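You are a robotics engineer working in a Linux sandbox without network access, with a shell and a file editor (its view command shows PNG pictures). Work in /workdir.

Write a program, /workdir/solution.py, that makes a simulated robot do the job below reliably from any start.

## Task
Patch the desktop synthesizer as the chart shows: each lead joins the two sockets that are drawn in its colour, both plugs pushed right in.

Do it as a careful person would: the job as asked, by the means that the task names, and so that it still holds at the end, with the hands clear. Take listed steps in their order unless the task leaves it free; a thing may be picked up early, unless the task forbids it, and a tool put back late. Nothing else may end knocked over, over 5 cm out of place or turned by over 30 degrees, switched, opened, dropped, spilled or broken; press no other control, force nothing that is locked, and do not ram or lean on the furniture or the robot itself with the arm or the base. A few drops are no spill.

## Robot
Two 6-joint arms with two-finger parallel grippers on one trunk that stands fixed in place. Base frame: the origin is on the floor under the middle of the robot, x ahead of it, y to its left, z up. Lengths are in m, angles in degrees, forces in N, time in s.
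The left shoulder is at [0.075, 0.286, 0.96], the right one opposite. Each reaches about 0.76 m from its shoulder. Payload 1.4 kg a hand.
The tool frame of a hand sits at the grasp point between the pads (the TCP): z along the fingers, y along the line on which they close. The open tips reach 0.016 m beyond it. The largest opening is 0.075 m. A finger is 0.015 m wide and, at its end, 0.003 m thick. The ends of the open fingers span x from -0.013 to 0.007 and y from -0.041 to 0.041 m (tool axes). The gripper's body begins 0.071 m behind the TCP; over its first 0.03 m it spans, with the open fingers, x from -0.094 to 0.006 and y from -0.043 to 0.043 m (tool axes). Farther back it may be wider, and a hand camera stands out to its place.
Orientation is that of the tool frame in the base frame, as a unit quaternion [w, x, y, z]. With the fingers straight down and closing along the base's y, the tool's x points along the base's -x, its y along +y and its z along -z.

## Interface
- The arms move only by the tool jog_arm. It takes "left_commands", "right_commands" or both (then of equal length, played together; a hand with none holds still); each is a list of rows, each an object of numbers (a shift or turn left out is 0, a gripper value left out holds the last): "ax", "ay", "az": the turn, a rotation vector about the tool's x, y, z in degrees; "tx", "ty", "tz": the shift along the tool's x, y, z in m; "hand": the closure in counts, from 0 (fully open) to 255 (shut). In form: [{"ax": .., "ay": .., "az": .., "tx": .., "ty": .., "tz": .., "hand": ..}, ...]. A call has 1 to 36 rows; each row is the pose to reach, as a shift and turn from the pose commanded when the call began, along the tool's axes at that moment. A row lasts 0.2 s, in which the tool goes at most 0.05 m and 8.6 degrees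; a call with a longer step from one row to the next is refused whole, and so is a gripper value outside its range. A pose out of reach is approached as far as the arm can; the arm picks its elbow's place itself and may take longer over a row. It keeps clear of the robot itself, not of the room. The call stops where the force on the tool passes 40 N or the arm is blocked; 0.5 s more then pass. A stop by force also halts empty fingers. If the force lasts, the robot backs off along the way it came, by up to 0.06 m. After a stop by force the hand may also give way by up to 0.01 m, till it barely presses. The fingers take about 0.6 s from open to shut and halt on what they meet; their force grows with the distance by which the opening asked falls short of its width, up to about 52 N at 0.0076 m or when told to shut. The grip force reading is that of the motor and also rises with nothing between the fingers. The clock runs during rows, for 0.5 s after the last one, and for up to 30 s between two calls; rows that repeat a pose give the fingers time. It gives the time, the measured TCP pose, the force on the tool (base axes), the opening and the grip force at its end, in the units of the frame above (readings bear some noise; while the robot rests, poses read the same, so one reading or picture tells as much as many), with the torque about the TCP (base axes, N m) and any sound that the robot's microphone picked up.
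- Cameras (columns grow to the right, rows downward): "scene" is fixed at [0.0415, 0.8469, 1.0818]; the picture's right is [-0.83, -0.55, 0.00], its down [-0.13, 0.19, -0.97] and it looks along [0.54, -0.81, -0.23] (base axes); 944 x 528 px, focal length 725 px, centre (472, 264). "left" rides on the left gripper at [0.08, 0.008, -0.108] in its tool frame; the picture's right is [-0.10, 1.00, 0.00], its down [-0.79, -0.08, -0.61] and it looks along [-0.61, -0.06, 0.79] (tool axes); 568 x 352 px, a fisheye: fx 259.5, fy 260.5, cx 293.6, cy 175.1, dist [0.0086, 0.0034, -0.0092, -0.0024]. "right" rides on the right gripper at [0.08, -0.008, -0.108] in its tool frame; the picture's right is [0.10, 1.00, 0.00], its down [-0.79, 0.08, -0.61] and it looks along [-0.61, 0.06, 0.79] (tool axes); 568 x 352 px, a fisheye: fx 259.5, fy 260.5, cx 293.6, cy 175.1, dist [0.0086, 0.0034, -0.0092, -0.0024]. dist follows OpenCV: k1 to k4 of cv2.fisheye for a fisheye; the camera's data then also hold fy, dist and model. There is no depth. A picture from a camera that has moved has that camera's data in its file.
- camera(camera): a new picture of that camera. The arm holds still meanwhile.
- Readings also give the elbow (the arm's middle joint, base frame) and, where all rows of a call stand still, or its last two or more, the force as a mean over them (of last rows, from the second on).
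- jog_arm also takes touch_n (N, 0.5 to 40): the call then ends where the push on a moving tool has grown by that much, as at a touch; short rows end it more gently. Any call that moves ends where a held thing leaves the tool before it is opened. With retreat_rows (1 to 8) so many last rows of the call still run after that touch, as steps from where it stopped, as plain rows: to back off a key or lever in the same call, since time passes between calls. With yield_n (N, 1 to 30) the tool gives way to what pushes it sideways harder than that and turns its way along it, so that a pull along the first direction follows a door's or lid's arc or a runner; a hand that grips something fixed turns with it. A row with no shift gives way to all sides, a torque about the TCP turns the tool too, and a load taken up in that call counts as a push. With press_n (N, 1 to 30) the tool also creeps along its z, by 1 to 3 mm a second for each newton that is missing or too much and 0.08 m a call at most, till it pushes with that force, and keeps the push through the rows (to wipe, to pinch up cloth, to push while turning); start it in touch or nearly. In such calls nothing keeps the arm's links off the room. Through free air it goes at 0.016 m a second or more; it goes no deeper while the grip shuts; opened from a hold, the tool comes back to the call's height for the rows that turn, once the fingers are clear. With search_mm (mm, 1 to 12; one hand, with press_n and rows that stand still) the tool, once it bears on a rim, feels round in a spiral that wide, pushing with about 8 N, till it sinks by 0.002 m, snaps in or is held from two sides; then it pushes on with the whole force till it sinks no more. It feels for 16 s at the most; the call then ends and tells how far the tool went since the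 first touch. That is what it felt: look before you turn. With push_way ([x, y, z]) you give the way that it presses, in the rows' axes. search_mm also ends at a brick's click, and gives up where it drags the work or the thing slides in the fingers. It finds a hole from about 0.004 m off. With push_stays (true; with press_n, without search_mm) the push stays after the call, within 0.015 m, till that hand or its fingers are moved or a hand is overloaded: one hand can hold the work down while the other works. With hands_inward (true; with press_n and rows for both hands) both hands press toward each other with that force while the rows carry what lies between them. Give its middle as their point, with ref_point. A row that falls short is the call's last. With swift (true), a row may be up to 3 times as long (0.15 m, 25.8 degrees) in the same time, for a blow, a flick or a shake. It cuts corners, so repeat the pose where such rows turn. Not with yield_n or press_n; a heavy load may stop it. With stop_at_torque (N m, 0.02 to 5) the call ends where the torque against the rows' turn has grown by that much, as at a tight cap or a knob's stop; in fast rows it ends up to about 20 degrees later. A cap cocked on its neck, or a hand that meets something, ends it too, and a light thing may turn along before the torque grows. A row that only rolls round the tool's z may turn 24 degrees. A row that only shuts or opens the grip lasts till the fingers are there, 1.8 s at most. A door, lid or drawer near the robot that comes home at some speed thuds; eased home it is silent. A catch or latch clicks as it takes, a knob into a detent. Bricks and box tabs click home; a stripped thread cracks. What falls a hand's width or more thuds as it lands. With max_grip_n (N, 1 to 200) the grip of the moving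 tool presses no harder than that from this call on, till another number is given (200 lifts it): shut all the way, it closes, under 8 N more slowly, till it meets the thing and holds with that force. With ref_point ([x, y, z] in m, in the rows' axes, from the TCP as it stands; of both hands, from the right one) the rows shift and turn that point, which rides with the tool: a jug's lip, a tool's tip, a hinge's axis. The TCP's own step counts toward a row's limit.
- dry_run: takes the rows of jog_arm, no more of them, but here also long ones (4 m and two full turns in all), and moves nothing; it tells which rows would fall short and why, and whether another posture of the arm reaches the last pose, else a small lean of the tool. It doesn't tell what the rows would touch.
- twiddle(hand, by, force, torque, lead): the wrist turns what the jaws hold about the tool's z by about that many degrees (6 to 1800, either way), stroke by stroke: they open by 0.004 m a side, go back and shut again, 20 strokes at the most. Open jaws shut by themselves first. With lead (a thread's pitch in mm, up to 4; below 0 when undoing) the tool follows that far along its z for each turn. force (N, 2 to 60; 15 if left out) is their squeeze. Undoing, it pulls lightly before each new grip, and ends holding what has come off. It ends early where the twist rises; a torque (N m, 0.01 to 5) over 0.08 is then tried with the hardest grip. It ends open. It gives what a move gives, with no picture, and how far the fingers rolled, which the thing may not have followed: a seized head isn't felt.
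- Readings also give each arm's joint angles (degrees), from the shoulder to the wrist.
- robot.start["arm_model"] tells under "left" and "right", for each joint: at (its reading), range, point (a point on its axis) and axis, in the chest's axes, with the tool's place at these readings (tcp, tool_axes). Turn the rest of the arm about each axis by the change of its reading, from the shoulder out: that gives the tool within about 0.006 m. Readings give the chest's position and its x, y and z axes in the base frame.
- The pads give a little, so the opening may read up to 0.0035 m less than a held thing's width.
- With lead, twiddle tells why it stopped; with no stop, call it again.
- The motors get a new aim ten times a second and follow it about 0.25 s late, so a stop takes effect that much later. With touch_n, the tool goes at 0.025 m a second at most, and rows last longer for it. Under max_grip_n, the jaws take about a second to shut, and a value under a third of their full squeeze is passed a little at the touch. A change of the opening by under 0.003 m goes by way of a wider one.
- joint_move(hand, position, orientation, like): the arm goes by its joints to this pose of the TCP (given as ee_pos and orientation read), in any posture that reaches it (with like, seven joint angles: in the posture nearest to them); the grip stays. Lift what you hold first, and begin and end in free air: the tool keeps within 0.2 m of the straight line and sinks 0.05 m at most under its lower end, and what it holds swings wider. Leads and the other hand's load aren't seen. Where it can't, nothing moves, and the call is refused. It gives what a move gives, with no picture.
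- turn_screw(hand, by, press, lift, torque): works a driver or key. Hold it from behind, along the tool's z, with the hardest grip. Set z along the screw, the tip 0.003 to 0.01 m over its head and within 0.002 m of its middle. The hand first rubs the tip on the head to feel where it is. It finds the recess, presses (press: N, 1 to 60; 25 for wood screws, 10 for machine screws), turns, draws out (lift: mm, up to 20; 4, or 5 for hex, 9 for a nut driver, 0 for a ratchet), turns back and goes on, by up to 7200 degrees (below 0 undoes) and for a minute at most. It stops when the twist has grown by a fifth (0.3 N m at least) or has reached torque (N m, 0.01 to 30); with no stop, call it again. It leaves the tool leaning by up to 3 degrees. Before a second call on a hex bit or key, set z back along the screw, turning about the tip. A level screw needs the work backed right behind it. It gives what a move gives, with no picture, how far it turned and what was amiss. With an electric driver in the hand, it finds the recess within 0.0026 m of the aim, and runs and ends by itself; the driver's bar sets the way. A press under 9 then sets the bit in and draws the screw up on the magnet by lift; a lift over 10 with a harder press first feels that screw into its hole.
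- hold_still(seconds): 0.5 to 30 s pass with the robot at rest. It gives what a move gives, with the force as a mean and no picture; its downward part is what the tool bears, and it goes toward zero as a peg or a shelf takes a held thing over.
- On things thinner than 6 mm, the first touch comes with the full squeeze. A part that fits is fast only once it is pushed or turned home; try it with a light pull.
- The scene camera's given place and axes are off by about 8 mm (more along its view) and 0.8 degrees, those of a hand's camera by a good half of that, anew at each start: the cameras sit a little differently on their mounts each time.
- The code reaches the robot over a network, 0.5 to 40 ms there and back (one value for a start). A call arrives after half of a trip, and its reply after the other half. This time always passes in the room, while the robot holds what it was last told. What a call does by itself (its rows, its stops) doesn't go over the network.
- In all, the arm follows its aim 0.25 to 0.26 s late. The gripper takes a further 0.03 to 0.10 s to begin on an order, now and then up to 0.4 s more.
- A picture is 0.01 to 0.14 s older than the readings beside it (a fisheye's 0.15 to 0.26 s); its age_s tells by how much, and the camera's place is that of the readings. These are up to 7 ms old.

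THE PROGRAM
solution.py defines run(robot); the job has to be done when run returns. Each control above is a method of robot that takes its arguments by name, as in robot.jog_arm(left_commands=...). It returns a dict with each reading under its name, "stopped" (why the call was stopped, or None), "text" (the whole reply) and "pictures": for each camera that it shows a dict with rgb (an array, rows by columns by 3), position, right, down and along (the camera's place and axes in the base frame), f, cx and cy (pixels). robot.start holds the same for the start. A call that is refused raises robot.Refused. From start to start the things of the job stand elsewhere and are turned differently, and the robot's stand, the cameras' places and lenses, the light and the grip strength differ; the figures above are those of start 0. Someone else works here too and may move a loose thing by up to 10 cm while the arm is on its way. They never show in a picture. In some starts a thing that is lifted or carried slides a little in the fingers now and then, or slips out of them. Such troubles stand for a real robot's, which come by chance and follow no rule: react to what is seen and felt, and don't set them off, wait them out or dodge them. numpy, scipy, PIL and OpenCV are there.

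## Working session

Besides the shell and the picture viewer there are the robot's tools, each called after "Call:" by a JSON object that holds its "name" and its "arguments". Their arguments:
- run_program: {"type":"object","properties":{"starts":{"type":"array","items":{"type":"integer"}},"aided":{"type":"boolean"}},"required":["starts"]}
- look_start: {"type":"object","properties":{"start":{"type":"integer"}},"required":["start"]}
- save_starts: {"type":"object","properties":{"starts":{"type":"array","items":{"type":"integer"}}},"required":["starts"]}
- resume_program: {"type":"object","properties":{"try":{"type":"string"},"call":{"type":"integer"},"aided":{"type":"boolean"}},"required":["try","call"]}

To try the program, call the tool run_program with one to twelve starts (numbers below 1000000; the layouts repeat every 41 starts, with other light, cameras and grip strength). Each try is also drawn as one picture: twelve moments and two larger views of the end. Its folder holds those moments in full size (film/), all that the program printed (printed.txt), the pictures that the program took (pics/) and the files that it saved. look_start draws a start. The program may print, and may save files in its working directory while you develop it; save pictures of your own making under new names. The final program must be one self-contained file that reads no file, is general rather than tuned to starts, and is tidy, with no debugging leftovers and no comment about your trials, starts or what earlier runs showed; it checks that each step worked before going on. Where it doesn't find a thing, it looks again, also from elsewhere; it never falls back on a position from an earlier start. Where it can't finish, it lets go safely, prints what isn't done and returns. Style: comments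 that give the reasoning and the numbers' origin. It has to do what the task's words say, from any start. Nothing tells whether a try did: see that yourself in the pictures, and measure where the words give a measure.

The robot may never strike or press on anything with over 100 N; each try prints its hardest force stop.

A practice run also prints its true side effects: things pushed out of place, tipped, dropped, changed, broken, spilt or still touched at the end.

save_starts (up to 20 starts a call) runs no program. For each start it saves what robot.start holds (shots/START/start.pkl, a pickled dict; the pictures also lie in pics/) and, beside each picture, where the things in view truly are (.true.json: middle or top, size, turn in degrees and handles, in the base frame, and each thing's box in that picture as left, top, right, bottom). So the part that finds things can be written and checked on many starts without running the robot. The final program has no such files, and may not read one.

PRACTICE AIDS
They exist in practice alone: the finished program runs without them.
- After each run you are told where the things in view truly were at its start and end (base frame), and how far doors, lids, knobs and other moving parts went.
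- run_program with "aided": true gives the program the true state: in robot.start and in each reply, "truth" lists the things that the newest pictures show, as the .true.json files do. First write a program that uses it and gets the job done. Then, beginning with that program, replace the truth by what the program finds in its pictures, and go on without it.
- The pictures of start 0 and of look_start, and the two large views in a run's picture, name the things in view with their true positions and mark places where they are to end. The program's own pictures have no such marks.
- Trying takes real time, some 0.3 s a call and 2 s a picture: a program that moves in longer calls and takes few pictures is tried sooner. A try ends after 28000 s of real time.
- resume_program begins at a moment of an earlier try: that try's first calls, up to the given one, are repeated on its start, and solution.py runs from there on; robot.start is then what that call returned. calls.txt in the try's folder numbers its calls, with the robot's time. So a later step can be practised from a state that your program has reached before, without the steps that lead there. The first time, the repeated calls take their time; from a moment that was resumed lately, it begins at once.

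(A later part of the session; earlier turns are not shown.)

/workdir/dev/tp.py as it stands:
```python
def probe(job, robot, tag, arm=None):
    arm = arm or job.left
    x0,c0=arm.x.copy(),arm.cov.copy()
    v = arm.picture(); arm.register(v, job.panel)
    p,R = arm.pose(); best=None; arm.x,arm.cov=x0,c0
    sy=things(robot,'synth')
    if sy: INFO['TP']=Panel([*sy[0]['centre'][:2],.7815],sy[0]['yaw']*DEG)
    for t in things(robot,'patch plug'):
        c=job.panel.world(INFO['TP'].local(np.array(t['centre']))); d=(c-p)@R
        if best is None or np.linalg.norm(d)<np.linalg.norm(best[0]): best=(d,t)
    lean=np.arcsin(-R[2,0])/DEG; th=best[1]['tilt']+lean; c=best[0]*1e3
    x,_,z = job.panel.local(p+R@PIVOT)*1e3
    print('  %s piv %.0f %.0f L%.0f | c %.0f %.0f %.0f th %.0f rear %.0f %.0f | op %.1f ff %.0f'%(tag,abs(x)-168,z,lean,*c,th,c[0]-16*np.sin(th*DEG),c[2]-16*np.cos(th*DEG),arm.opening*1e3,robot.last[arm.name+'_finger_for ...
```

```bash
cd /workdir; cat src/b_panel.py; cat src/d_sight.py
```

```text
# ---------------------------------------------------------------- the synthesizer's panel
# Panel frame: origin in the middle of its face, x to the player's right, y to the back.
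# The figures are the instrument's own, measured on rectified pictures of it.

CASE = np.array([0.168, 0.085])      # half length and half depth, wooden cheeks included
CASE_HEIGHT = 0.040
FACE_X = 0.159                       # where the cream face meets the cheeks
BAND_X, BAND_Y = 0.1532, (-0.0178, 0.0347)    # the dark stripe behind the outputs
SOCKETS = np.array([[(i - 3.5) * 0.037, y, 0.0005] for y in (0.007, -0.049) for i in range(8)])


def panel_edges():
    """Points on the panel's printed edges, each with its normal toward the bright side."""
    lines = [((-0.145, BAND_Y[0]), (0.145, BAND_Y[0]), (0, -1), 30),
             ((-0.145, BAND_Y[1]), (0.145, BAND_Y[1]), (0, 1), 30),
             ((-0.150, -CASE[1]), (0.150, -CASE[1]), (0, 1), 20)]
    for s in (-1, 1):
        lines += [((s * BAND_X, -0.012), (s * BAND_X, 0.030), (s, 0), 6),
                  ((s * FACE_X, -0.078), (s * FACE_X, 0.075), (-s, 0), 12)]
    points = np.vstack([np.linspace((*a, 0), (*b, 0), n) for a, b, _, n in lines])
    normals = np.vstack([np.tile((*normal, 0.0), (n, 1)) for _, _, normal, n in lines])
    return points, normals


EDGE_POINTS, EDGE_NORMALS = panel_edges()


class Panel:
    """Where the synthesizer stands."""

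    def __init__(self, centre, yaw):
        self.centre, self.yaw, self.R = np.array(centre, float), yaw, turn(UP * yaw)
        self.table = self.centre[2] - CASE_HEIGHT

    def world(self, local):
        return self.centre + np.asarray(local) @ self.R.T

    def local(self, world):
        return (world - self.centre) @ self.R

    def gap(self, world):
        """Level distance of points from the case; negative above it."""
        d = np.abs(self.local(world)[..., :2]) - CASE
        return np.linalg.norm(np.maximum(d, 0), axis=-1) + np.minimum(d.max(-1), 0)


def search_panel(view, near, reach, yaws, count):
    """Coarse search: the view, laid flat at the panel's height, is correlated with the
    pattern of cream face, dark stripe and dark surround. Returns the best few places."""
    cell, size = 0.004, 0.2
    grid = ground_grid(near, reach + size, cell)
    seen = sample(cv2.GaussianBlur(view.log, (0, 0), 1.2), view.pixel(grid))
    seen = np.where(np.isnan(seen), np.nanmedian(view.log), seen).astype(np.float32)
    scores = []
    for yaw in yaws:
        x, y, _ = np.moveaxis(ground_grid(np.zeros(3), size, cell) @ turn(UP * yaw), -1, 0)
        face = (abs(x) < FACE_X) & (abs(y) < CASE[1])
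        band = (abs(x) < BAND_X) & (y > BAND_Y[0]) & (y < BAND_Y[1])
        knobs = (x > -0.065) & (x < 0.14) & (y > 0.055)
        used = (abs(x) < CASE[0] + 0.002) & (y < CASE[1]) & (y > -CASE[1] - 0.008) & ~knobs
        score = cv2.matchTemplate(seen, (face & ~band).astype(np.float32), cv2.TM_CCOEFF_NORMED,
                                  mask=used.astype(np.float32))
        scores.append(np.where(np.abs(np.nan_to_num(score, nan=9)) <= 1, score, -1))
    scores, half, found = np.array(scores), round(size / cell), []
    for _ in range(count):
        i, r, c = np.unravel_index(scores.argmax(), scores.shape)
        found.append(Panel(grid[r + half, c + half], yaws[i]))
        scores[:, max(r - 8, 0):r + 9, max(c - 8, 0):c + 9] = -1
    return found


def find_edges(view, pixel, reach, visible):
    """The strongest dark-to-bright step within `reach` px of each visible edge point."""
    at = pixel(EDGE_POINTS)
    along = unit(pixel(EDGE_POINTS + np.cross(EDGE_NORMALS, UP) * 1e-3) - at)
    normal = along[:, ::-1] * [1, -1]
    normal *= np.sign(((pixel(EDGE_POINTS + EDGE_NORMALS * 1e-3) - at) * normal).sum(1))[:, None]
    steps = np.arange(-reach - 3, reach + 3.1, 0.5)
    strips = (at[:, None, None] + normal[:, None, None] * steps[:, None]
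              + along[:, None, None] * np.arange(-2, 3)[:, None, None])
    profile = sample(view.grey, strips).mean(1)
    steps = steps[3:-3]
    place, _ = peaks((profile[:, 6:] - profile[:, :-6]) * (1 - 0.3 * (steps / (reach + 3)) ** 2))
    ratio = (profile[:, 6:] / profile[:, :-6])[np.arange(len(at)), np.round(place).astype(int)]
    found = np.flatnonzero((np.nan_to_num(ratio) > 1.35) & visible)
    return found, (at + normal * (steps[0] + place / 2)[:, None])[found], normal[found]


def find_holes(view, pixel, reach):
    """Open sockets: a 4 mm spot that is darker than its nut nearly all the way round."""
    ring = np.array([heading(a) for a in np.arange(12) * np.pi / 6])
    steps = np.arange(-reach, reach + 0.1, 0.5)
    shifts = np.stack(np.meshgrid(steps, steps), -1)[:, :, None]
    found, places = [], []
    for k, hole in enumerate(SOCKETS):
        inner = sample(view.log, shifts + pixel(hole + np.vstack([ring[::2] * 0.0012, 0 * UP]))).mean(-1)
        outer = sample(view.log, shifts + pixel(hole + ring * 0.0035))
        score = np.nan_to_num(outer.mean(-1) - inner)
        at = np.unravel_index(score.argmax(), score.shape)
        inside = 0 < min(at) and max(at) < len(steps) - 1
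        if inside and score[at] > 0.15 and np.sort(outer[at])[1] - inner[at] > 0.08:
            found.append(k)
            place = peaks(np.array([score[at[0]], score[:, at[1]]]))[0]
            places.append(pixel(hole) + place / 2 - reach)
    return np.array(found, int), np.reshape(places, (-1, 2))


def track_panel(view, panel, prior_cov, reaches, x=np.zeros(6)):
    """Fits the camera's pose to the panel's edges and holes, from the correction x on (turn
    about the camera, shift; world axes). Returns the correction, its information, and the share
    of the visible panel that agrees with it; None for that share if too little is visible."""
    def projection(x):
        R, C = turn(x[:3]) @ view.R, view.C + x[3:]
        return lambda local: view.pixel(panel.world(local), R, C)

    def residuals(x):
        pixel = projection(x)
        return np.r_[((pixel(EDGE_POINTS[edges]) - edge_at) * normals).sum(1),
                     (pixel(SOCKETS[holes]) - hole_at).ravel()]

    prior_info = np.linalg.inv(prior_cov)
    visible = view.shows(view.C + (panel.world(EDGE_POINTS) - view.C - x[3:]) @ turn(x[:3]))
    if visible.sum() < 18:
        return x, prior_info, None
    holes, hole_at = np.zeros(0, int), np.zeros((0, 2))
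    for reach in reaches:
        edges, edge_at, normals = find_edges(view, projection(x), reach, visible)
        if reach <= 5:
            holes, hole_at = find_holes(view, projection(x), reach)
        x, info = robust_fit(residuals, x, prior_info, [max(0.6, reach / k) for k in (1.5, 2.5, 4, 6)])
    fits = np.abs(residuals(x)) < 0.8
    edges, holes = edges[fits[:len(edges)]], fits[len(edges):].reshape(-1, 2).all(1).sum()
    # The long edges also fit a panel that is shifted along them, so the ends count apart.
    groups = [EDGE_NORMALS[:, axis] != 0 for axis in (0, 1)]
    view.counts = [(int(g[edges].sum()), int((g & visible).sum())) for g in groups], int(holes)
    return x, info, min((g[edges].sum() + holes + 1) / ((g & visible).sum() + 2) for g in groups)


def find_panel(view, near, reach, yaws, heights=(0.0,)):
    """The panel as this view alone places it, within `reach` of `near`; or None."""
    prior, best = np.diag([2 * DEG] * 2 + [3 * DEG] + [0.015] * 3) ** 2, (0.7, None)
    for height in heights:
        for panel in search_panel(view, near + UP * height, reach, yaws, 1 + int(reach / 0.07)):
            x, _, share = track_panel(view, panel, prior, (18, 9, 4, 2.5))
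            if share is not None and share > best[0]:
                best = (share, Panel(view.C + (panel.centre - view.C - x[3:]) @ turn(x[:3]), panel.yaw - x[2]))
    return best[1]


# ---------------------------------------------------------------- colours, the chart, plugs

# Hues of the five plastics once the grey table is taken as white. They scatter by about 4
# degrees; wood and the orange things on the table lie near 22, between red and yellow.
HUES = {"red": 2, "yellow": 48, "green": 129, "blue": 224, "purple": 265}


def table_white(views, panel):
    """The camera's colour for grey: that of the table just before and beside the case."""
    grid = panel.world(ground_grid(-UP * CASE_HEIGHT, 0.24, 0.005)).reshape(-1, 3)
    grid = grid[(np.abs(panel.gap(grid) - 0.04) < 0.02) & (panel.local(grid)[:, 1] < 0)]
    seen = np.vstack([sample(v.rgb.astype(np.float32), v.pixel(grid), 0) for v in views])
    seen = seen[seen.sum(1) > 0.6 * np.percentile(seen.sum(1), 90)]
    return np.median(seen, 0)


def chroma(view, colour):
    """Each pixel's colourfulness as a complex number; this plastic's hue lies along the real axis."""
    rgb = cv2.GaussianBlur(view.rgb.astype(np.float32), (0, 0), 0.6) / view.white.astype(np.float32)
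    r, g, b = np.moveaxis(rgb, -1, 0)
    return ((r - (g + b) / 2) + 0.866j * (g - b)) / (rgb.max(-1) + 0.1) * np.exp(-1j * HUES[colour] * DEG)


def coverage(view, colour):
    """For each pixel, how surely (0 to 1) it shows this plastic. The plastics' saturation is
    0.35 to 0.65, that of the cream panel under 0.15."""
    c = chroma(view, colour)
    near_hue = np.clip((17 * DEG + 0.015 / (np.abs(c) + 0.01) - np.abs(np.angle(c))) / (8 * DEG), 0, 1)
    return (np.clip((c.real - 0.12) / 0.24, 0, 1) * near_hue).astype(np.float32)


def thick_places(cover, least):
    """Coloured spots at least `least` px in radius that stand free: (places, radii), widest first."""
    depth = cv2.distanceTransform((cover > 0.45).astype(np.uint8), cv2.DIST_L2, 5)
    depth = cv2.GaussianBlur(depth, (0, 0), 0.8)
    rows, columns = np.nonzero((depth >= least) & (depth >= cv2.dilate(depth, np.ones((9, 9)))))
    places, radii = np.stack([columns, rows], 1).astype(float), depth[rows, columns]
    free = [np.mean(around(cover, at, 2 * r + 3)) < 0.4 for at, r in zip(places, radii)]
    order = [i for i in np.argsort(-radii) if free[i]][:60]
    return places[order], radii[order]


def around(image, at, radius):
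    angles = np.arange(24) * np.pi / 12
    return sample(image, at + radius * np.stack([np.cos(angles), np.sin(angles)], 1), 0)


def chart_link(view, colour, near):
    """A colour's two discs on the chart: one on the dark stripe, one lower down on the light
    paper, and a line between them, within 0.35 m of `near`. Returns their pixels, or None."""
    tint = chroma(view, colour).real.astype(np.float32)
    places, radii = thick_places(coverage(view, colour), 1.8)
    close = np.linalg.norm(np.cross(view.ray(places), near - view.C), axis=1) < 0.35
    places, radii = places[close], radii[close]
    rings = [np.median(around(view.grey, at, 2 * r + 3)) for at, r in zip(places, radii)]
    ground = np.array(rings) / view.white.mean()      # the paper is about as light as the table
    rise = view.ray(places)[:, 2]
    best = (0, None)
    for i, j in itertools.permutations(range(len(places)), 2):
        size, length = min(radii[i], radii[j]), np.linalg.norm(places[i] - places[j])
        if (ground[j] > max(0.7, 1.5 * ground[i]) and rise[i] > rise[j] and 4 < length / size < 35
                and max(radii[i], radii[j]) < 1.7 * size):
            way = np.linspace(places[i], places[j], 30)
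            across = unit(places[j] - places[i])[::-1] * [1, -1]
            line = np.max([sample(tint, way + k * across, 0) for k in (-1, 0, 1)], 0)
            aside = np.max([sample(tint, way + k * (size + 4) * across, 0) for k in (-1, 1)], 0)
            stands_out = np.mean(line - aside > 0.06)
            if stands_out > 0.7 and size * stands_out > best[0]:
                best = (size * stands_out, places[[i, j]])
    return best[1]


def read_chart(view, panel):
    """Which sockets each colour joins: {colour: (output, input)}, or None if not legible.

    The discs lie on the chart's grid of two rows by eight. Every way of numbering them is
    tried; the right one fits a square-angled grid whose dark stripe ends beside the outer
    columns."""
    links = [chart_link(view, colour, panel.world([0, 0.25, 0.08])) for colour in HUES]
    if any(link is None for link in links):
        return None
    pixels = np.array(links).transpose(1, 0, 2)
    rays = view.ray(pixels)
    ahead = unit(rays.sum((0, 1)))
    right = unit(np.cross(ahead, UP))
    axes = np.array([right, np.cross(ahead, right), ahead])
    seen = rays @ axes.T
    seen = seen[..., :2] / seen[..., 2:]
    rank = np.argsort(np.argsort(seen[..., 0]))
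    # The stripe ends 0.62 columns beyond the outer sockets: points on both sides of both ends.
    ends = np.array([[[(3.5 + s * (4.12 + d), row, 1) for row in np.linspace(-0.3, 0.3, 7)]
                      for d in (-0.17, 0.13)] for s in (-1, 1)])
    best = (0.3, None)
    for outputs, inputs in itertools.product(itertools.combinations(range(8), 5), repeat=2):
        columns = np.array([np.array(outputs)[rank[0]], np.array(inputs)[rank[1]]])
        grid = np.stack([columns, np.repeat([[0], [1]], 5, 1), np.ones((2, 5))], -1).reshape(-1, 3)
        H = cv2.findHomography(grid[:, :2], seen.reshape(-1, 2))[0]
        if H is None:
            continue
        H = axes.T @ H
        miss = np.abs(view.pixel(view.C + grid @ H.T) - pixels.reshape(-1, 2)).max()
        if miss < 3 and abs(unit(H[:, 0]) @ unit(H[:, 1])) < 0.3:
            tone = np.median(sample(view.log, view.pixel(view.C + ends @ H.T)), -1)
            step = np.nansum(tone[:, 1] - tone[:, 0])
            if step > best[0]:
                best = (step, columns)
    if best[1] is None:
        return None
    return {colour: (int(back), 8 + int(front)) for colour, (back, front) in zip(HUES, best[1].T)}


# A plug along its axis, from the middle of its 52 mm: the pin's tip, the front of the 11 mm
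# body, and the end of the 10 mm taper from which the cable leaves.
TIP, FRONT, TAIL, RADIUS = 0.026, 0.012, -0.026, 0.0055
PIN = TIP - FRONT


def plug_pattern():
    """Test points just inside and outside a plug's outline: (along the axis, across it, toward
    the front rim's far side; in m) and their weights, + where it is coloured, - where not."""
    rows = []
    for s in (-1, 1):
        for along in range(-14, 11, 4):
            rows += [(along, 4.2 * s, 0, 1), (along, 6.9 * s, 0, -1)]
        rows += [(10.5, 3 * s, 4.4, 3), (13.5, 3 * s, 4.4, -3), (18, 3 * s, 4.4, -1.5), (23, 2 * s, 0, -1),
                 (5, 1.5 * s, 0, 1), (-8, 1.5 * s, 0, 1), (-20, 2.6 * s, 0, 1), (-21, 5.6 * s, 0, -1),
                 (-26, 4.4 * s, 0, -1), (-27, 0.3 * s, 0, 1.5), (-32, 4.8 * s, 0, -1)]
    rows = np.array(rows, float)
    return rows[:, :3] * 1e-3, rows[:, 3] / rows[rows[:, 3] > 0, 3].sum()


PLUG_POINTS, PLUG_WEIGHTS = plug_pattern()


def fine_outline():
    """Pairs of test points astride those parts of a plug's outline that tell its length, and that
    also show between the fingers; their weights, and which of them belong to the pin."""
    rows = []
    for s in (-1, 1):
        rows += [(11.9, s * 5.3 * np.sin(a), 5.3 * np.cos(a), 0.8, 0, 1.5) for a in (0.2, 0.5, 0.8)]
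        rows += [(-16 - d, s * (4.2 - 0.19 * d), 0, 0, s * 0.55, 1) for d in (2, 4, 6, 7.5, 8.5)]
        rows += [(-15.7, s * 4.9, -1.5, -1, 0, 1), (-25.3, s * 2.3, -0.8, -1.2, 0, 3), (-28, s * 1.6, 0, 0, s * 0.55, 1)]
        rows += [(d, s * 1.75, 0, 0, s * 0.7, 0.6) for d in (19, 22)] + [(26.4, s * 0.5, 0, 1, 0, 1.5)]
    rows = np.array(rows, float)
    points, step = rows[:, :3] * 1e-3, np.c_[rows[:, 3:5], 0 * rows[:, 0]] * 1e-3
    return np.vstack([points - step, points + step]), rows[:, 5] / rows[:, 5].sum(), rows[:, 0] > 12


OUTLINE, OUTLINE_WEIGHTS, ON_PIN = fine_outline()


def outline_points(view, pattern, centres, axes):
    """Where a pattern's test points lie for plugs at these poses."""
    sight = unit(centres - view.C)
    across = unit(np.cross(axes, sight))
    rim = np.cross(across, axes) * -np.sign((axes * sight).sum(-1, keepdims=True))
    return centres[:, None] + pattern @ np.stack([axes, across, rim], 1)


def plug_match(view, cover, centres, axes):
    """How well plugs at these poses fit the coloured area: 1 for a perfect fit."""
    return sample(cover, view.pixel(outline_points(view, PLUG_POINTS, centres, axes)), 0) @ PLUG_WEIGHTS


def darkness_image(views):
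    """Every plastic is dark in at least one of red, green and blue. Of several views from the
    same hand, the brightest shows what it holds against the clearest ground."""
    image = np.max([(v.rgb / v.white).min(-1) for v in views], 0)
    return cv2.GaussianBlur(image.astype(np.float32), (0, 0), 0.5)


def outline_match(view, image, centres, axes):
    """The mean step in brightness across the outline; the shiny pin's may go either way."""
    inner, outer = np.split(sample(image, view.pixel(outline_points(view, OUTLINE, centres, axes)), 0), 2, axis=1)
    return np.where(ON_PIN, np.abs(outer - inner), outer - inner) @ OUTLINE_WEIGHTS


def climb(score, x, steps, rounds=7):
    """Pattern search for the maximum of a function that scores many rows of parameters at once."""
    offsets = np.array(list(itertools.product((-1, 0, 1), repeat=len(x))))
    for _ in range(rounds):
        for _ in range(4):
            values = score(x + offsets * steps)
            x = x + offsets[values.argmax()] * steps
            if values.max() <= values[len(values) // 2]:
                break
        steps = np.multiply(steps, 0.6)
    return x, float(values.max())


class Plug:
    """A plug that lies somewhere: its middle, the way its pin points, and how well it matched."""

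    def __init__(self, centre, axis, score):
        self.centre, self.axis, self.score = centre, axis, score


def find_plugs(view, panel, colour, standing=()):
    """The plugs of a colour that lie on the table or on the panel, best first. `standing`
    names sockets in which a plug of this colour stands, to be passed over."""
    cover = coverage(view, colour)
    for k in standing:
        foot, top = view.pixel(panel.world(SOCKETS[k] + [0 * UP, UP * 0.04]))
        width = 0.02 * view.f[0] / np.linalg.norm(panel.world(SOCKETS[k]) - view.C)
        cv2.line(cover, tuple(foot.astype(int)), tuple(top.astype(int)), 0, int(width) + 1)
    found = []
    for uv, radius in zip(*thick_places(cover, 1.6)):
        level = panel.centre[2] if panel.gap(view.on_level(uv, panel.centre[2] + RADIUS)) < 0 else panel.table
        at = view.on_level(uv, level + RADIUS)
        distance = np.linalg.norm(at - view.C)
        if (distance > 0.6 or not 0.0028 < radius * distance / view.f[0] < 0.008
                or any(np.linalg.norm(at - plug.centre) < 0.022 for plug in found)):
            continue
        sight = view.ray(uv) / -view.ray(uv)[2]

        def poses(x):
            # The cable may hold a plug's rear up; the plug then rests on its pin's tip.
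            ahead, dip = x[:, 2], np.abs(x[:, 3])
            axes = np.stack([np.cos(ahead) * np.cos(dip), np.sin(ahead) * np.cos(dip), -np.sin(dip)], 1)
            rise = np.maximum(FRONT * np.sin(dip), TIP * np.sin(dip) - 0.004)
            return at + x[:, :2] @ np.eye(3)[:2] - rise[:, None] * sight, axes

        def score(x):
            return plug_match(view, cover, *poses(x)) - 0.15 * np.abs(x[:, 3])

        tries = np.array([(*(heading(a)[:2] * s), a, 0) for a in np.arange(36) * 10 * DEG
                          for s in np.arange(-0.008, 0.0121, 0.002)])
        x, value = climb(score, tries[score(tries).argmax()], [0.001, 0.001, 4 * DEG, 8 * DEG])
        if value > 0.53:
            if distance < 0.22:       # so near, the outline's length tells the dip
                image = darkness_image([view])

                def fine(x):
                    return outline_match(view, image, *poses(x)) + 0.5 * plug_match(view, cover, *poses(x))

                tries = np.array([(*(x[:2] + heading(x[2])[:2] * s), x[2], dip)
                                  for s in np.arange(-0.006, 0.0061, 0.0005) for dip in np.arange(0, 46, 3) * DEG])
                x, _ = climb(fine, tries[fine(tries).argmax()], [0.0004, 0.0004, 2 * DEG, 2 * DEG], 4)
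            centres, axes = poses(x[None])
            found.append(Plug(centres[0], axes[0], value))
    return sorted(found, key=lambda plug: -plug.score)


def held_axis(held):
    """A held plug is (x, y, z) of its middle in the tool frame, its angle from the tool's z
    toward x, and its skew toward y."""
    angle, skew = held[..., 3], held[..., 4]
    return np.stack([np.sin(angle) * np.cos(skew), np.sin(skew), np.cos(angle) * np.cos(skew)], -1)


def held_tip(held):
    return held[..., :3] + TIP * held_axis(held)


def find_held_plug(views, guess, spread):
    """The plug between the fingers, and how well it matches. In their shadow its colour is lost,
    so its outline is used. The camera looks along the gap between the pads: the distance shows
    only in the plug's width and the angle in its length, hence the pull toward the guess."""
    image, (p, R) = darkness_image(views), views[-1].hand
    sight = unit(guess[:3] - (views[-1].C - p) @ R)
    axes = np.array([np.cross([0, 1, 0], sight), [0, 1, 0], sight])

    def pose(x):
        return guess + np.c_[x[:, :3] @ axes, x[:, 3:]]

    def match(held):
        return outline_match(views[-1], image, p + held[:, :3] @ R.T, held_axis(held) @ R.T)

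    def score(x):
        return match(pose(x)) - 0.004 * (((pose(x) - guess) / spread) ** 2).sum(1)

    tries = np.array(list(itertools.product(np.arange(-15, 16) * 0.0007, np.arange(-2, 3) * 0.0005,
                                            np.arange(-2, 3) * 0.005, np.arange(-20, 21, 4) * DEG,
                                            np.arange(-1, 2) * 2.5 * DEG)))
    starts = tries[np.argsort(-score(tries))[:200:25]]
    x, _ = max((climb(score, x, [0.0004, 0.0003, 0.002, 2 * DEG, 1 * DEG], 4) for x in starts), key=lambda r: r[1])
    return pose(x[None])[0], float(match(pose(x[None]))[0])


class TableMap:
    """What the hand cameras last saw on the table's level: bare table, a lead, or something else."""
    CELL, BARE, OTHER = 0.005, len(HUES), len(HUES) + 1

    def __init__(self, panel):
        self.points = ground_grid(np.array([0.45, 0.15, panel.table]), 0.6, self.CELL)
        self.label = np.full(self.points.shape[:2], self.OTHER)

    def update(self, view, panel):
        uv, way = view.pixel(self.points), view.C - self.points
        behind_case = panel.gap(self.points + way * CASE_HEIGHT / way[..., 2:]) < 0.008
        seen = view.shows(self.points) & (unit(way)[..., 2] > 0.45) & ~behind_case
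        rgb = cv2.GaussianBlur(view.rgb.astype(np.float32), (0, 0), 1.5) / view.white.astype(np.float32)
        rgb = sample(rgb, uv, 0)
        # The floor is brown, and darker than the table even where that lies in the arm's shadow.
        bare = (rgb.mean(-1) > 0.45) & (np.ptp(rgb, axis=-1) < 0.17 * rgb.max(-1))
        label = np.where(bare, self.BARE, self.OTHER)
        for i, colour in enumerate(HUES):
            lead = cv2.dilate((coverage(view, colour) > 0.4).astype(np.float32), np.ones((7, 7)))
            label[sample(lead, uv, 0) > 0] = i
        self.label[seen] = label[seen]

    def room(self, panel, colour):
        """A function: how far points lie from the table's edge, the case and all other leads."""
        free = (self.label == self.BARE) | (self.label == list(HUES).index(colour))
        taken = cv2.morphologyEx((self.label == self.OTHER).astype(np.uint8), cv2.MORPH_OPEN, np.ones((3, 3)))
        free |= (self.label == self.OTHER) & (taken == 0)       # specks of shadow or glare
        local = panel.local(self.points)
        chart = (local[..., 1] > CASE[1]) & (np.abs(local[..., 0]) < 0.26)
        free &= (panel.gap(self.points) > 0) & ~chart
        distance = cv2.distanceTransform(free.astype(np.uint8), cv2.DIST_L2, 5) * self.CELL
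        return lambda points: sample(distance, (points - self.points[0, 0])[..., :2] / self.CELL, 0)
```

```bash
cd /workdir; cat dev/harness.py dev/log.py; cat dev/brief.py; cat dev/q.sh dev/p.sh dev/ck.sh; ls dev runs | tr '\n' ' '
```

```text
# ======== development harness
import pickle, traceback, time, copyreg
np.set_printoptions(precision=3, suppress=True, linewidth=200)
class Spy:
    Refused = Exception
    def __init__(s, robot):
        s._r = robot; s.start = robot.start; s.n = 0; s.truth = robot.start.get('truth'); s.Refused = robot.Refused; s.pics = 2; s.last = {}
    def __getattr__(s, k):
        if k.startswith('_'): raise AttributeError(k)
        def f(**kw):
            r = getattr(s._r, k)(**kw)
            if k=='dry_run':
                s.n += 1
                if 'every row is in reach' not in r['text']: print('   |#%d dry'%s.n, r['text'][:150].replace('\n',' '))
                return r
            s.n += 1; s.last.update(r)
            if r.get('truth'): s.truth = r['truth']
            for l in r['text'].split('\n'):
                if not l.startswith(('t:', 'left_', 'right_', 'chest', 'taken', 'stops so far', 'left joints', 'right joints')): print('   |#%d' % s.n, l[:300])
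            return r
        return f
    def __reduce__(s): return (dict, ())
def things(spy, name):
    T = spy.truth; T = T['things'] if isinstance(T, dict) else T
    return [t for t in T if name in t['name']]
def run(robot):
    spy = Spy(robot)
    try: experiment(spy)
    except Exception: print('\n'.join(l for l in traceback.format_exc().split('\n') if l.strip(' ~^'))[-500:])
    save()
    print('calls', spy.n); print(' ' * 2500)
import base64, zlib
def freeze(o):
    if isinstance(o,TableMap): return ('OBJ','TableMap',{'label':o.label.astype(np.uint8),'z':float(o.points[0,0,2])})
    if isinstance(o,(Job,Arm,Panel,Plug)): return ('OBJ',type(o).__name__,{k:freeze(v) for k,v in o.__dict__.items() if k!='robot' and not isinstance(v,View)})
    if isinstance(o,dict): return {k:freeze(v) for k,v in o.items()}
    if isinstance(o,list): return [freeze(v) for v in o]
    if isinstance(o,set): return ('SET',[a.name if isinstance(a,Arm) else a for a in o])
    return o
def thaw(o,robot):
    if isinstance(o,tuple) and o and isinstance(o[0],str) and o[0]=='OBJ':
        if o[1]=='TableMap':
            m=TableMap(Panel([0,0,o[2]['z']+CASE_HEIGHT],0)); m.label=o[2]['label'].astype(int); return m
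        c=globals()[o[1]]; x=c.__new__(c); x.__dict__={k:thaw(v,robot) for k,v in o[2].items()}
        if c in (Job,Arm): x.robot=robot
        if c is Job: x.parked={getattr(x,n) for n in x.parked}
        return x
    if isinstance(o,tuple) and o and isinstance(o[0],str) and o[0]=='SET': return set(o[1])
    if isinstance(o,dict): return {k:thaw(v,robot) for k,v in o.items()}
    if isinstance(o,list): return [thaw(v,robot) for v in o]
    return o
LOG=[]; CK={}; INFO={}; STACK=[]
def cnt(v):
    if not hasattr(v,'counts'): return '-'
    (a,b),h=v.counts; return '%d/%d %d/%d h%d%s'%(*a,*b,h,'' if getattr(v,'on_panel',True) else ' OFF')
MOVES=[]
def instrument(robot,steps,scene=()):
    count={'left':0,'right':0}
    def near_truth(job,arm):
        if not robot.truth: return None
        sy=things(robot,'synth')
        if sy: INFO['TP']=Panel([*sy[0]['centre'][:2],.7815],sy[0]['yaw']*DEG)
        if 'TP' not in INFO: return None
        p,R=arm.pose(); best=None
        for t in things(robot,'patch plug'):
            c=job.panel.world(INFO['TP'].local(np.array(t['centre']))); d=(c-p)@R
            if best is None or np.linalg.norm(d)<np.linalg.norm(best[0]): best=(d,t,c)
        return best if best and np.linalg.norm(best[0])<.1 else None
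    pic=Arm.picture
    def picture(arm):
        v=pic(arm); count[arm.name]+=1; v.tag=(arm.name,count[arm.name]); return v
    Arm.picture=picture
    play=Arm.play
    def play2(arm,path,opening=None,**o):
        q0,a0=arm.q.copy(),arm.aim.copy(); r=play(arm,path,opening,**o)
        MOVES.append(dict(n=robot.n,arm=arm.name,q0=q0,a0=a0,path=np.array(path),q=arm.q.copy(),o=list(o),where=list(STACK),force=arm.force)); return r
    Arm.play=play2
    def show(x):
        if isinstance(x,Arm): return x.name
        if isinstance(x,float): return '%.2f'%x
        if isinstance(x,np.ndarray) and len(x)==5: return ''
        if isinstance(x,Plug): return '%s/%d'%(x.centre[:2].round(3),azimuth(x.axis)/DEG)
        return str(x.round(3) if isinstance(x,np.ndarray) else x)
    def logview(self,arm,r):
        INFO['job']=None; t=near_truth(self,arm); s=''; lean=np.arcsin(-arm.pose()[1][2,0])/DEG
        if t: s='%s %s tilt %d lean %.0f'%(t[1]['name'][:3],(t[0]*1e3).round(1),t[1]['tilt'],lean)
        print('#%d      %s%d %s'%(robot.n,r.tag[0][0],r.tag[1],cnt(r)),s,'@'+STACK[-1][:3] if STACK else '')
        LOG.append(dict(tag=r.tag,n=robot.n,where=list(STACK),R=r.R,C=r.C,hand=r.hand,white=r.white,opening=arm.opening,panel=(self.panel.centre,self.panel.yaw),truth=robot.truth,near=t,lean=lean,seated=dict(getattr(self,'seated',{}))))
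    wh=Pin.where
    def wh2(self):
        r=wh(self); logview(self,self.arm,self.view); return r
    Pin.where=wh2
    def wrapm(name):
        f=getattr(Job,name)
        def g(self,*a,**k):
            if name!='look':
                print('#%d %s%s'%(robot.n,' '*len(STACK),name),*[show(x) for x in a if not isinstance(x,(tuple,list,View))])
                CK.setdefault(robot.n,zlib.compress(pickle.dumps((freeze(self),freeze(INFO)))))
            STACK.append(name)
            try: r=f(self,*a,**k)
            except Trouble as e: print('#%d !! %s: %s'%(robot.n,name,e)); raise
            finally: STACK.pop()
            if name=='look': logview(self,a[0],r)
            if name in scene: robot.camera(camera='scene')
            return r
        setattr(Job,name,g)
    for n in ('look',)+tuple(steps): wrapm(n)
    fh=find_held_plug
    def fh2(*a):
        r=fh(*a); print('      held',(r[0][:3]*1e3).round(1),(r[0][3:]/DEG).round(1),'score %.2f'%r[1]); return r
    globals()['find_held_plug']=fh2
def restore(robot):
    j,i=pickle.loads(zlib.decompress(base64.b64decode(STATE))); INFO.update(thaw(i,robot)); robot.n=STATE_N
    return thaw(j,robot)
def save():
    pickle.dump(LOG,open('log.pkl','wb')); pickle.dump(CK,open('ck.pkl','wb')); pickle.dump(MOVES,open('moves.pkl','wb'))
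STEPS=('pick','lay','stage','tip_up','insert','overview','plug_in','put_down')
import sys,re
out=[]; last=''
def add(t):
    if not out: out.append('')
    out[-1]+=' '+t
sq=lambda t: re.sub(r'\s+',' ',t).replace('[ ','[').replace(' ]',']').strip()
rnd=lambda t: re.sub(r'-?\d+\.\d*',lambda m:'%d'%round(float(m.group())),t)
for l in open(sys.argv[1]+'/printed.txt'):
    l=l.rstrip(); t=sq(l)
    if not t or re.match(r'(red|yellow|green|blue|purple) \[|chart',t) or re.search(r'dry |heard: snap|hover|reached|^tilt|stops so far',t): continue
    m=re.match(r'#\d+ ([lr]\d+) ',t)
    if m:
        mm=re.search(r'(\[.*\]) tilt (\d+) lean (-?\d+)',t); last=m.group(1)+(rnd(mm.group(1))+'t%s/%s'%mm.group(2,3) if mm else '')
        if 'OFF' in t: add('OFF:'+m.group(1))
        continue
    if re.match(r'#\d+ plug_in',t): out.append(t.replace('plug_in ',''))
    elif '!! plug_in' in t: continue
    elif '!!' in t: add('{'+last+'} '+t[:90]); out.append('  ')
    elif re.match(r'#\d+ (stage|lay|overview|put_down|pick|tip_up|insert)',t):
        w=t.split(); add({'stage':'ST','lay':'lay','overview':'ov','put_down':'DOWN','pick':'pick'+w[2][0],'tip_up':'{'+last+'} tip','insert':w[0]+'ins'+(w[-1] if w[-1]!='0.00' else '')}[w[1]]+(w[4]+w[5] if w[1]=='pick' else ''))
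    elif t.startswith('held'):
        m=re.match(r'held (\[.*?\]) \[(\S+) .*score (\S+)',t); add('{%s} h%s%s s%s'%(last,rnd(m.group(1)),rnd(m.group(2)),m.group(3)[1:]))
    elif t.startswith('touch'): add('T'+re.search(r' (\S+)\] tip',t).group(1))
    elif t.startswith('landed'): add('L'+rnd(t[7:]))
    elif t.startswith('pushed'): w=t.split(); add('P%s%s%s'%(w[1],'+' if w[2]=='True' else '-',rnd(w[-1][:-1])))
    elif t.startswith('depth'): add('d'+re.search(r' (\S+)\]',t).group(1)+'f'+rnd(t.split()[-1]))
    elif t.startswith('|#'): add('<'+re.sub(r'stopped in row \d+ \((left|right) hand\): |; the commanded.*|approached as far as the arm can','',t[1:])[:70]+'>')
    else: out.append('  '+t[:150])
print('\n'.join(o for o in out if o.strip()))
#!/bin/bash
# q.sh RUN [first [count]]: one line for each step
for d in /workdir/runs/$1*; do echo "== $(basename $d)"; python3 /workdir/dev/brief.py $d | tail -n +${2:-1} | head -n ${3:-90} | cut -c1-${W:-330}; done
#!/bin/bash
# p.sh RUN [first [count]]: the printed logs, trimmed
for d in /workdir/runs/$1*; do echo "== $(basename $d)"; cut -c1-${W:-150} $d/printed.txt | grep -v '^ *$' | grep -v -E '^(red|yellow|green|blue|purple) \[|dry |^  File|^    (try|return|raise|r=|self\.|arm\.|reply|job\.)' | tail -n +${2:-1} | head -n ${3:-80}; done
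#!/bin/bash
# ck.sh RUN N -> dev/state.py
cd /workdir; python3 - "$1" "$2" <<'PY'
import sys,glob,base64,pickle
b=pickle.load(open(glob.glob('runs/%s*/ck.pkl'%sys.argv[1])[0],'rb'))[int(sys.argv[2])]
open('dev/state.py','w').write('STATE=%r\nSTATE_N=%s\n'%(base64.b64encode(b),sys.argv[2]))
PY
dev: an5.py an6.py brief.py build.sh cal1.py cal2.py cal3.py ck.sh e1.py e2.py e3.py e4.py e5.py e6.py e7.py e8.py full.py harness.py hv.py id1.py lay.py ldck.py lib0.py log.py mkstate.sh mv.py newtip.py p.sh panel1.py pv.py q.py q.sh sh.py state.py t_chart.py t_chart2.py t_col.py t_held.py t_held2.py t_held3.py t_lay.py t_out.py t_out2.py t_panel.py t_pick.py t_plug.py t_reach.py t_reach2.py t_reach3.py t_view.py tips.py tp.py u.py vis0.py x1.py x2.py x3.py x4.py x5.py x6.py xs.py  runs: 004_start0 005_start0 006_start0 007_start0 007_start1 007_start2 007_start3 008_start0 009_start0 010_start0 011_start0 012_start0 013_start0 014_start0 015_start0 016_start0 017_start0 018_start0 019_start0 020_start3 021_start3 022_start3 023_start3 024_start3 025_start3 026_start3 027_start3 028_start1 028_start2 028_start4 028_start5 029_start4 030_start1 030_start2 030_start4 031_start4 031_start5 032_start4 033_start4 034_start4 035_start2 035_start4 036_start2 036_start4 037_start2 037_start4 038_start2 038_start5 039_start2 039_start5 040_start5 041_start5 042_start5 043_start5 044_start5 045_start5 046_start5 047_start5 
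```

View /workdir/start0/pics/000_scene.png

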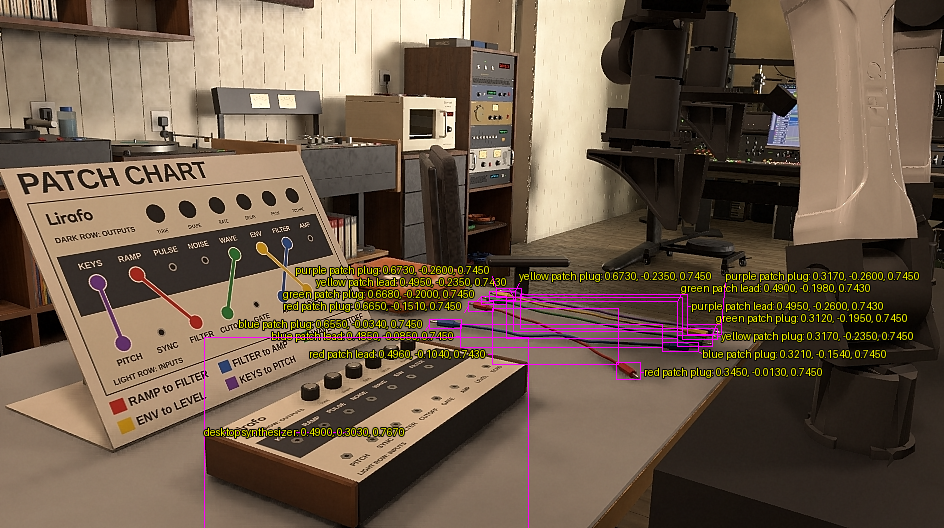

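```bash
cd /workdir; ls -t dev | head -12; for f in $(ls -t dev/*.py | head -6); do case $f in dev/state.py|dev/newtip.py|dev/tp.py) ;; *) echo "--- $f"; cat $f;; esac; done; for r in 045 046 047; do dev/p.sh $r 1 60; done
```

```text
t_reach3.py
state.py
e1.py
newtip.py
e3.py
e2.py
tp.py
brief.py
q.sh
log.py
t_held3.py
pv.py
--- dev/t_reach3.py
from lay import *
arm=Arm(Fake(0),'left'); J=Job.__new__(Job)
for i,P in enumerate(all_panels()):
    J.panel=P; row=[]
    for k in (0,8,1,7):
        need=99
        for th in range(0,60,2):
            held=np.array([-.002,0,.02,th*DEG,0])
            if any(arm.joints_for(*J.socket_pose(k,held,-PIN,s*DEG),6*DEG) is not None and arm.joints_for(*J.socket_pose(k,held,.06,s*DEG)) is not None for s in (0,20,-20,40,-40)): need=th;break
        row.append(need)
    print(i,P.centre[:2].round(2),round(P.yaw/DEG),row,end=' | ')
--- dev/e1.py
def experiment(robot):
    job=restore(robot); arm=job.left
    for c,g,k in (('green',6,1.4),('green',10,1.7),('yellow',6,1.4),('yellow',10,1.7)):
        P['g']=g; print(c,g)
        P['way']=((34,-12,22,1.5*k,0),(28,-8,20,3*k,0),(21,-6,14,4*k,0),(15,-7,6,5*k,2),(13,-8,-3,5*k,4))
        try:
            job.take(c)
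            job.tip_up(c,1)
        except Trouble as e: print(e)
        job.put_down(arm,c); job.seen[c]=[]
--- dev/e3.py
def tr(pin,robot,tag):
    arm=pin.arm; heard=' '.join(l for l in arm.heard.split('\n') if 'heard' in l or 'stopped' in l)[:70]
    v=arm.picture(); arm.register(v,pin.panel); at=pin.place(); p,R=arm.pose()
    t=min(things(robot,'patch plug'),key=lambda t:np.linalg.norm(np.array(t['centre'])-p))
    print(' ',tag,'z',t['centre'][2],'tilt',t['tilt'],'est',(at*1e3).round(1),'Fz',arm.force[2],heard)
def experiment(robot):
    job=restore(robot); arm=job.left
    arm.take(robot.start); arm.aim=arm.q.copy(); job.look(arm)
    self=Pin(arm,job.panel,0,np.array([-.0099,.0001,.0169,31.4*DEG,0]))
    def seq(fs):
        home=arm.q.copy()
        for f in fs:
            arm.play(home+self.press(f,0,3),pressing=True); tr(self,robot,'f %g'%f)
            if f<0 and self.place()[2]>-.009: break
    arm.grip(0.016); tr(self,robot,'open'); arm.grip(0,20); tr(self,robot,'shut')
    seq((10,16,21,2)); seq((-6,-10,-13,-16,-19))
    arm.aim=arm.q.copy(); seq((0,7,11,14,17,20,2)); seq((-6,-10))
--- dev/e2.py
def tr(pin,robot,tag):
    arm=pin.arm; heard=' '.join(l for l in arm.heard.split('\n') if 'heard' in l or 'stopped' in l)[:70]
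    v=arm.picture(); arm.register(v,pin.panel); at=pin.place(); p,R=arm.pose()
    t=min(things(robot,'patch plug'),key=lambda t:np.linalg.norm(np.array(t['centre'])-p))
    print(' ',tag,'z',t['centre'][2],'tilt',t['tilt'],'est',(at*1e3).round(1),'Fz',arm.force[2],heard)
def experiment(robot):
    job=restore(robot); arm=job.left
    globals()['note']=lambda *a:None
    def push_home(self):
        for rep in range(3):
            home = arm.q + self.shift(-UP * (PIN + self.place()[2]))
            for forces in ((self.press(7), self.press(10), self.press(13, 1, 8)), (self.press(16), self.press(PUSH, 1.5, 12))):
                arm.play(home + np.vstack(forces), pressing=True)
                if 'snap' in arm.heard: break
            print('pushed','snap' in arm.heard,arm.force)
            arm.play([arm.q + self.press(2)[0]] * 3, pressing=True); tr(self,robot,'ease')
            home=arm.q.copy()
            for f in (-6,-12,-16,-20,-25,-30):
                arm.play(home+self.press(f,0,3),pressing=True); tr(self,robot,'pull %g'%f)
                if self.place()[2]>-.011: break
            if self.place()[2]>-.004:
                arm.aim=arm.q.copy(); self.find_hole()
        raise Trouble('end')
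    Pin.push_home=push_home
    job.insert('purple',0,np.array([-.0098,-.0004,.0179,30.4*DEG,0]),0.0)
== 045_start5
  start z 0.794 tilt 2 est [ -0.5   1.3 -14. ] Fz 4.1 
  f 0 z 0.794 tilt 2 est [ -0.5   1.3 -14.1] Fz 3.9 
  f -3 z 0.794 tilt 2 est [ -0.5   1.3 -14. ] Fz 1.2 
  f -6 z 0.795 tilt 2 est [ -0.5   1.3 -13.3] Fz -1.4 
  f -8 z 0.795 tilt 2 est [ -0.6   1.3 -13.2] Fz -1.3 
  f -10 z 0.795 tilt 2 est [ -0.5   1.3 -13. ] Fz -2.2 
  f 0 z 0.795 tilt 2 est [ -0.5   1.2 -12.9] Fz 5.4 
  f 8 z 0.795 tilt 2 est [ -0.6   1.1 -12.9] Fz 13.7 
  f 13 z 0.795 tilt 2 est [ -0.5   1.  -13.1] Fz 15.4 
  f 16 z 0.795 tilt 2 est [ -0.5   1.1 -13.4] Fz 19.0 
  f 20 z 0.794 tilt 2 est [ -0.5   1.2 -14.1] Fz 21.4 
  f 2 z 0.794 tilt 2 est [ -0.6   1.5 -14.2] Fz 8.6 
  f -6 z 0.794 tilt 2 est [ -0.5   1.5 -14.2] Fz 0.6 
  f -10 z 0.795 tilt 2 est [ -0.6   1.5 -13. ] Fz -2.1 
calls 106
== 046_start5
  open z 0.795 tilt 2 est [  0.2  -3.1 -15.9] Fz 1.6 
  shut z 0.796 tilt 3 est [  1.3  -5.8 -18.2] Fz 3.1 
  f 10 z 0.796 tilt 3 est [  1.3  -6.1 -18.1] Fz 14.5 
  f 16 z 0.796 tilt 3 est [  1.3  -6.1 -18.1] Fz 19.2 
  f 21 z 0.796 tilt 3 est [  1.3  -6.  -18.3] Fz 24.1 
  f 2 z 0.796 tilt 3 est [  1.3  -5.8 -18.2] Fz 7.0 
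  f -6 z 0.796 tilt 3 est [  1.1  -5.6 -18.2] Fz 0.0 
  f -10 z 0.796 tilt 3 est [ -0.3  -4.7 -17.5] Fz -3.2 
  f -13 z 0.797 tilt 3 est [ -1.   -4.3 -16.3] Fz -5.2 
  f -16 z 0.797 tilt 4 est [ -2.1  -3.  -13.4] Fz -5.9 
  f -19 z 0.797 tilt 4 est [ -2.6  -1.9 -11.1] Fz -7.1 
  f 0 z 0.797 tilt 4 est [ -2.7  -1.9 -10.8] Fz -7.6 
  f 7 z 0.797 tilt 4 est [ -2.5  -2.1 -11. ] Fz -4.0 
  f 11 z 0.797 tilt 3 est [ -2.1  -2.7 -11.4] Fz -1.9 
  f 14 z 0.797 tilt 3 est [ -2.3  -3.1 -12.1] Fz 1.2 
  f 17 z 0.797 tilt 3 est [ -2.3  -3.3 -12.3] Fz 5.2 
  f 20 z 0.797 tilt 2 est [ -2.2  -5.6 -15.8] Fz 3.8 
  f 2 z 0.797 tilt 4 est [ -2.9  -2.3 -10.2] Fz -6.8 
  f -6 z 0.8 tilt 3 est [-36.8  55.5  59.6] Fz -3.1 
calls 117
== 047_start5
green 6
  0 piv 48 -11 L22 | c 10 -1 7 th 73 rear -5 3 | op 10.6 ff 9
  s0 piv 36 -13 L21 | c 10 -1 6 th 73 rear -5 2 | op 10.6 ff 10
  s3 piv 34 -11 L21 | c 9 -1 8 th 70 rear -6 2 | op 10.6 ff 10
  s4 piv 18 -8 L14 | c 0 -1 19 th 48 rear -11 8 | op 10.8 ff 5
  s4 piv 16 -7 L7 | c -2 -1 20 th 38 rear -12 7 | op 10.8 ff 5
  s2 piv 15 -7 L-2 | c -5 -1 21 th 28 rear -12 6 | op 10.8 ff 5
  end piv 44 49 L22 | c -4 -2 21 th 29 rear -12 7 | op 9.9 ff 56
green 10
the left hand does not hold the green plug
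yellow 6
  0 piv 46 -11 L22 | c 12 -1 9 th 92 rear -4 10 | op 11.0 ff 10
  s-1 piv 40 -12 L23 | c 12 -1 10 th 92 rear -4 10 | op 11.0 ff 9
  s1 piv 39 -10 L22 | c 11 -0 11 th 89 rear -5 10 | op 11.0 ff 9
  s2 piv 22 -7 L15 | c 5 -1 18 th 47 rear -6 7 | op 10.6 ff 8
  s0 piv 16 -5 L7 | c 1 -0 21 th 30 rear -7 7 | op 10.8 ff 7
  s-2 piv 15 -6 L-3 | c -1 -1 21 th 19 rear -6 6 | op 10.8 ff 8
  end piv 44 50 L22 | c -1 -1 21 th 24 rear -8 7 | op 9.9 ff 56
yellow 10
  0 piv 44 -9 L21 | c 12 -1 10 th 91 rear -4 11 | op 10.8 ff 14
  s-3 piv 40 -9 L23 | c 12 -0 9 th 92 rear -4 10 | op 10.8 ff 14
  s-2 piv 40 -9 L23 | c 12 -0 10 th 91 rear -4 10 | op 10.8 ff 14
  s-3 piv 37 -5 L19 | c 11 -1 12 th 80 rear -4 9 | op 11.0 ff 13
  s-4 piv 16 -6 L7 | c 0 0 20 th 30 rear -8 6 | op 10.6 ff 10
  s-5 piv 15 -6 L-3 | c -1 -0 20 th 19 rear -7 5 | op 10.6 ff 10
  end piv 44 50 L22 | c -2 -0 21 th 24 rear -9 7 | op 10.1 ff 56
calls 507
```

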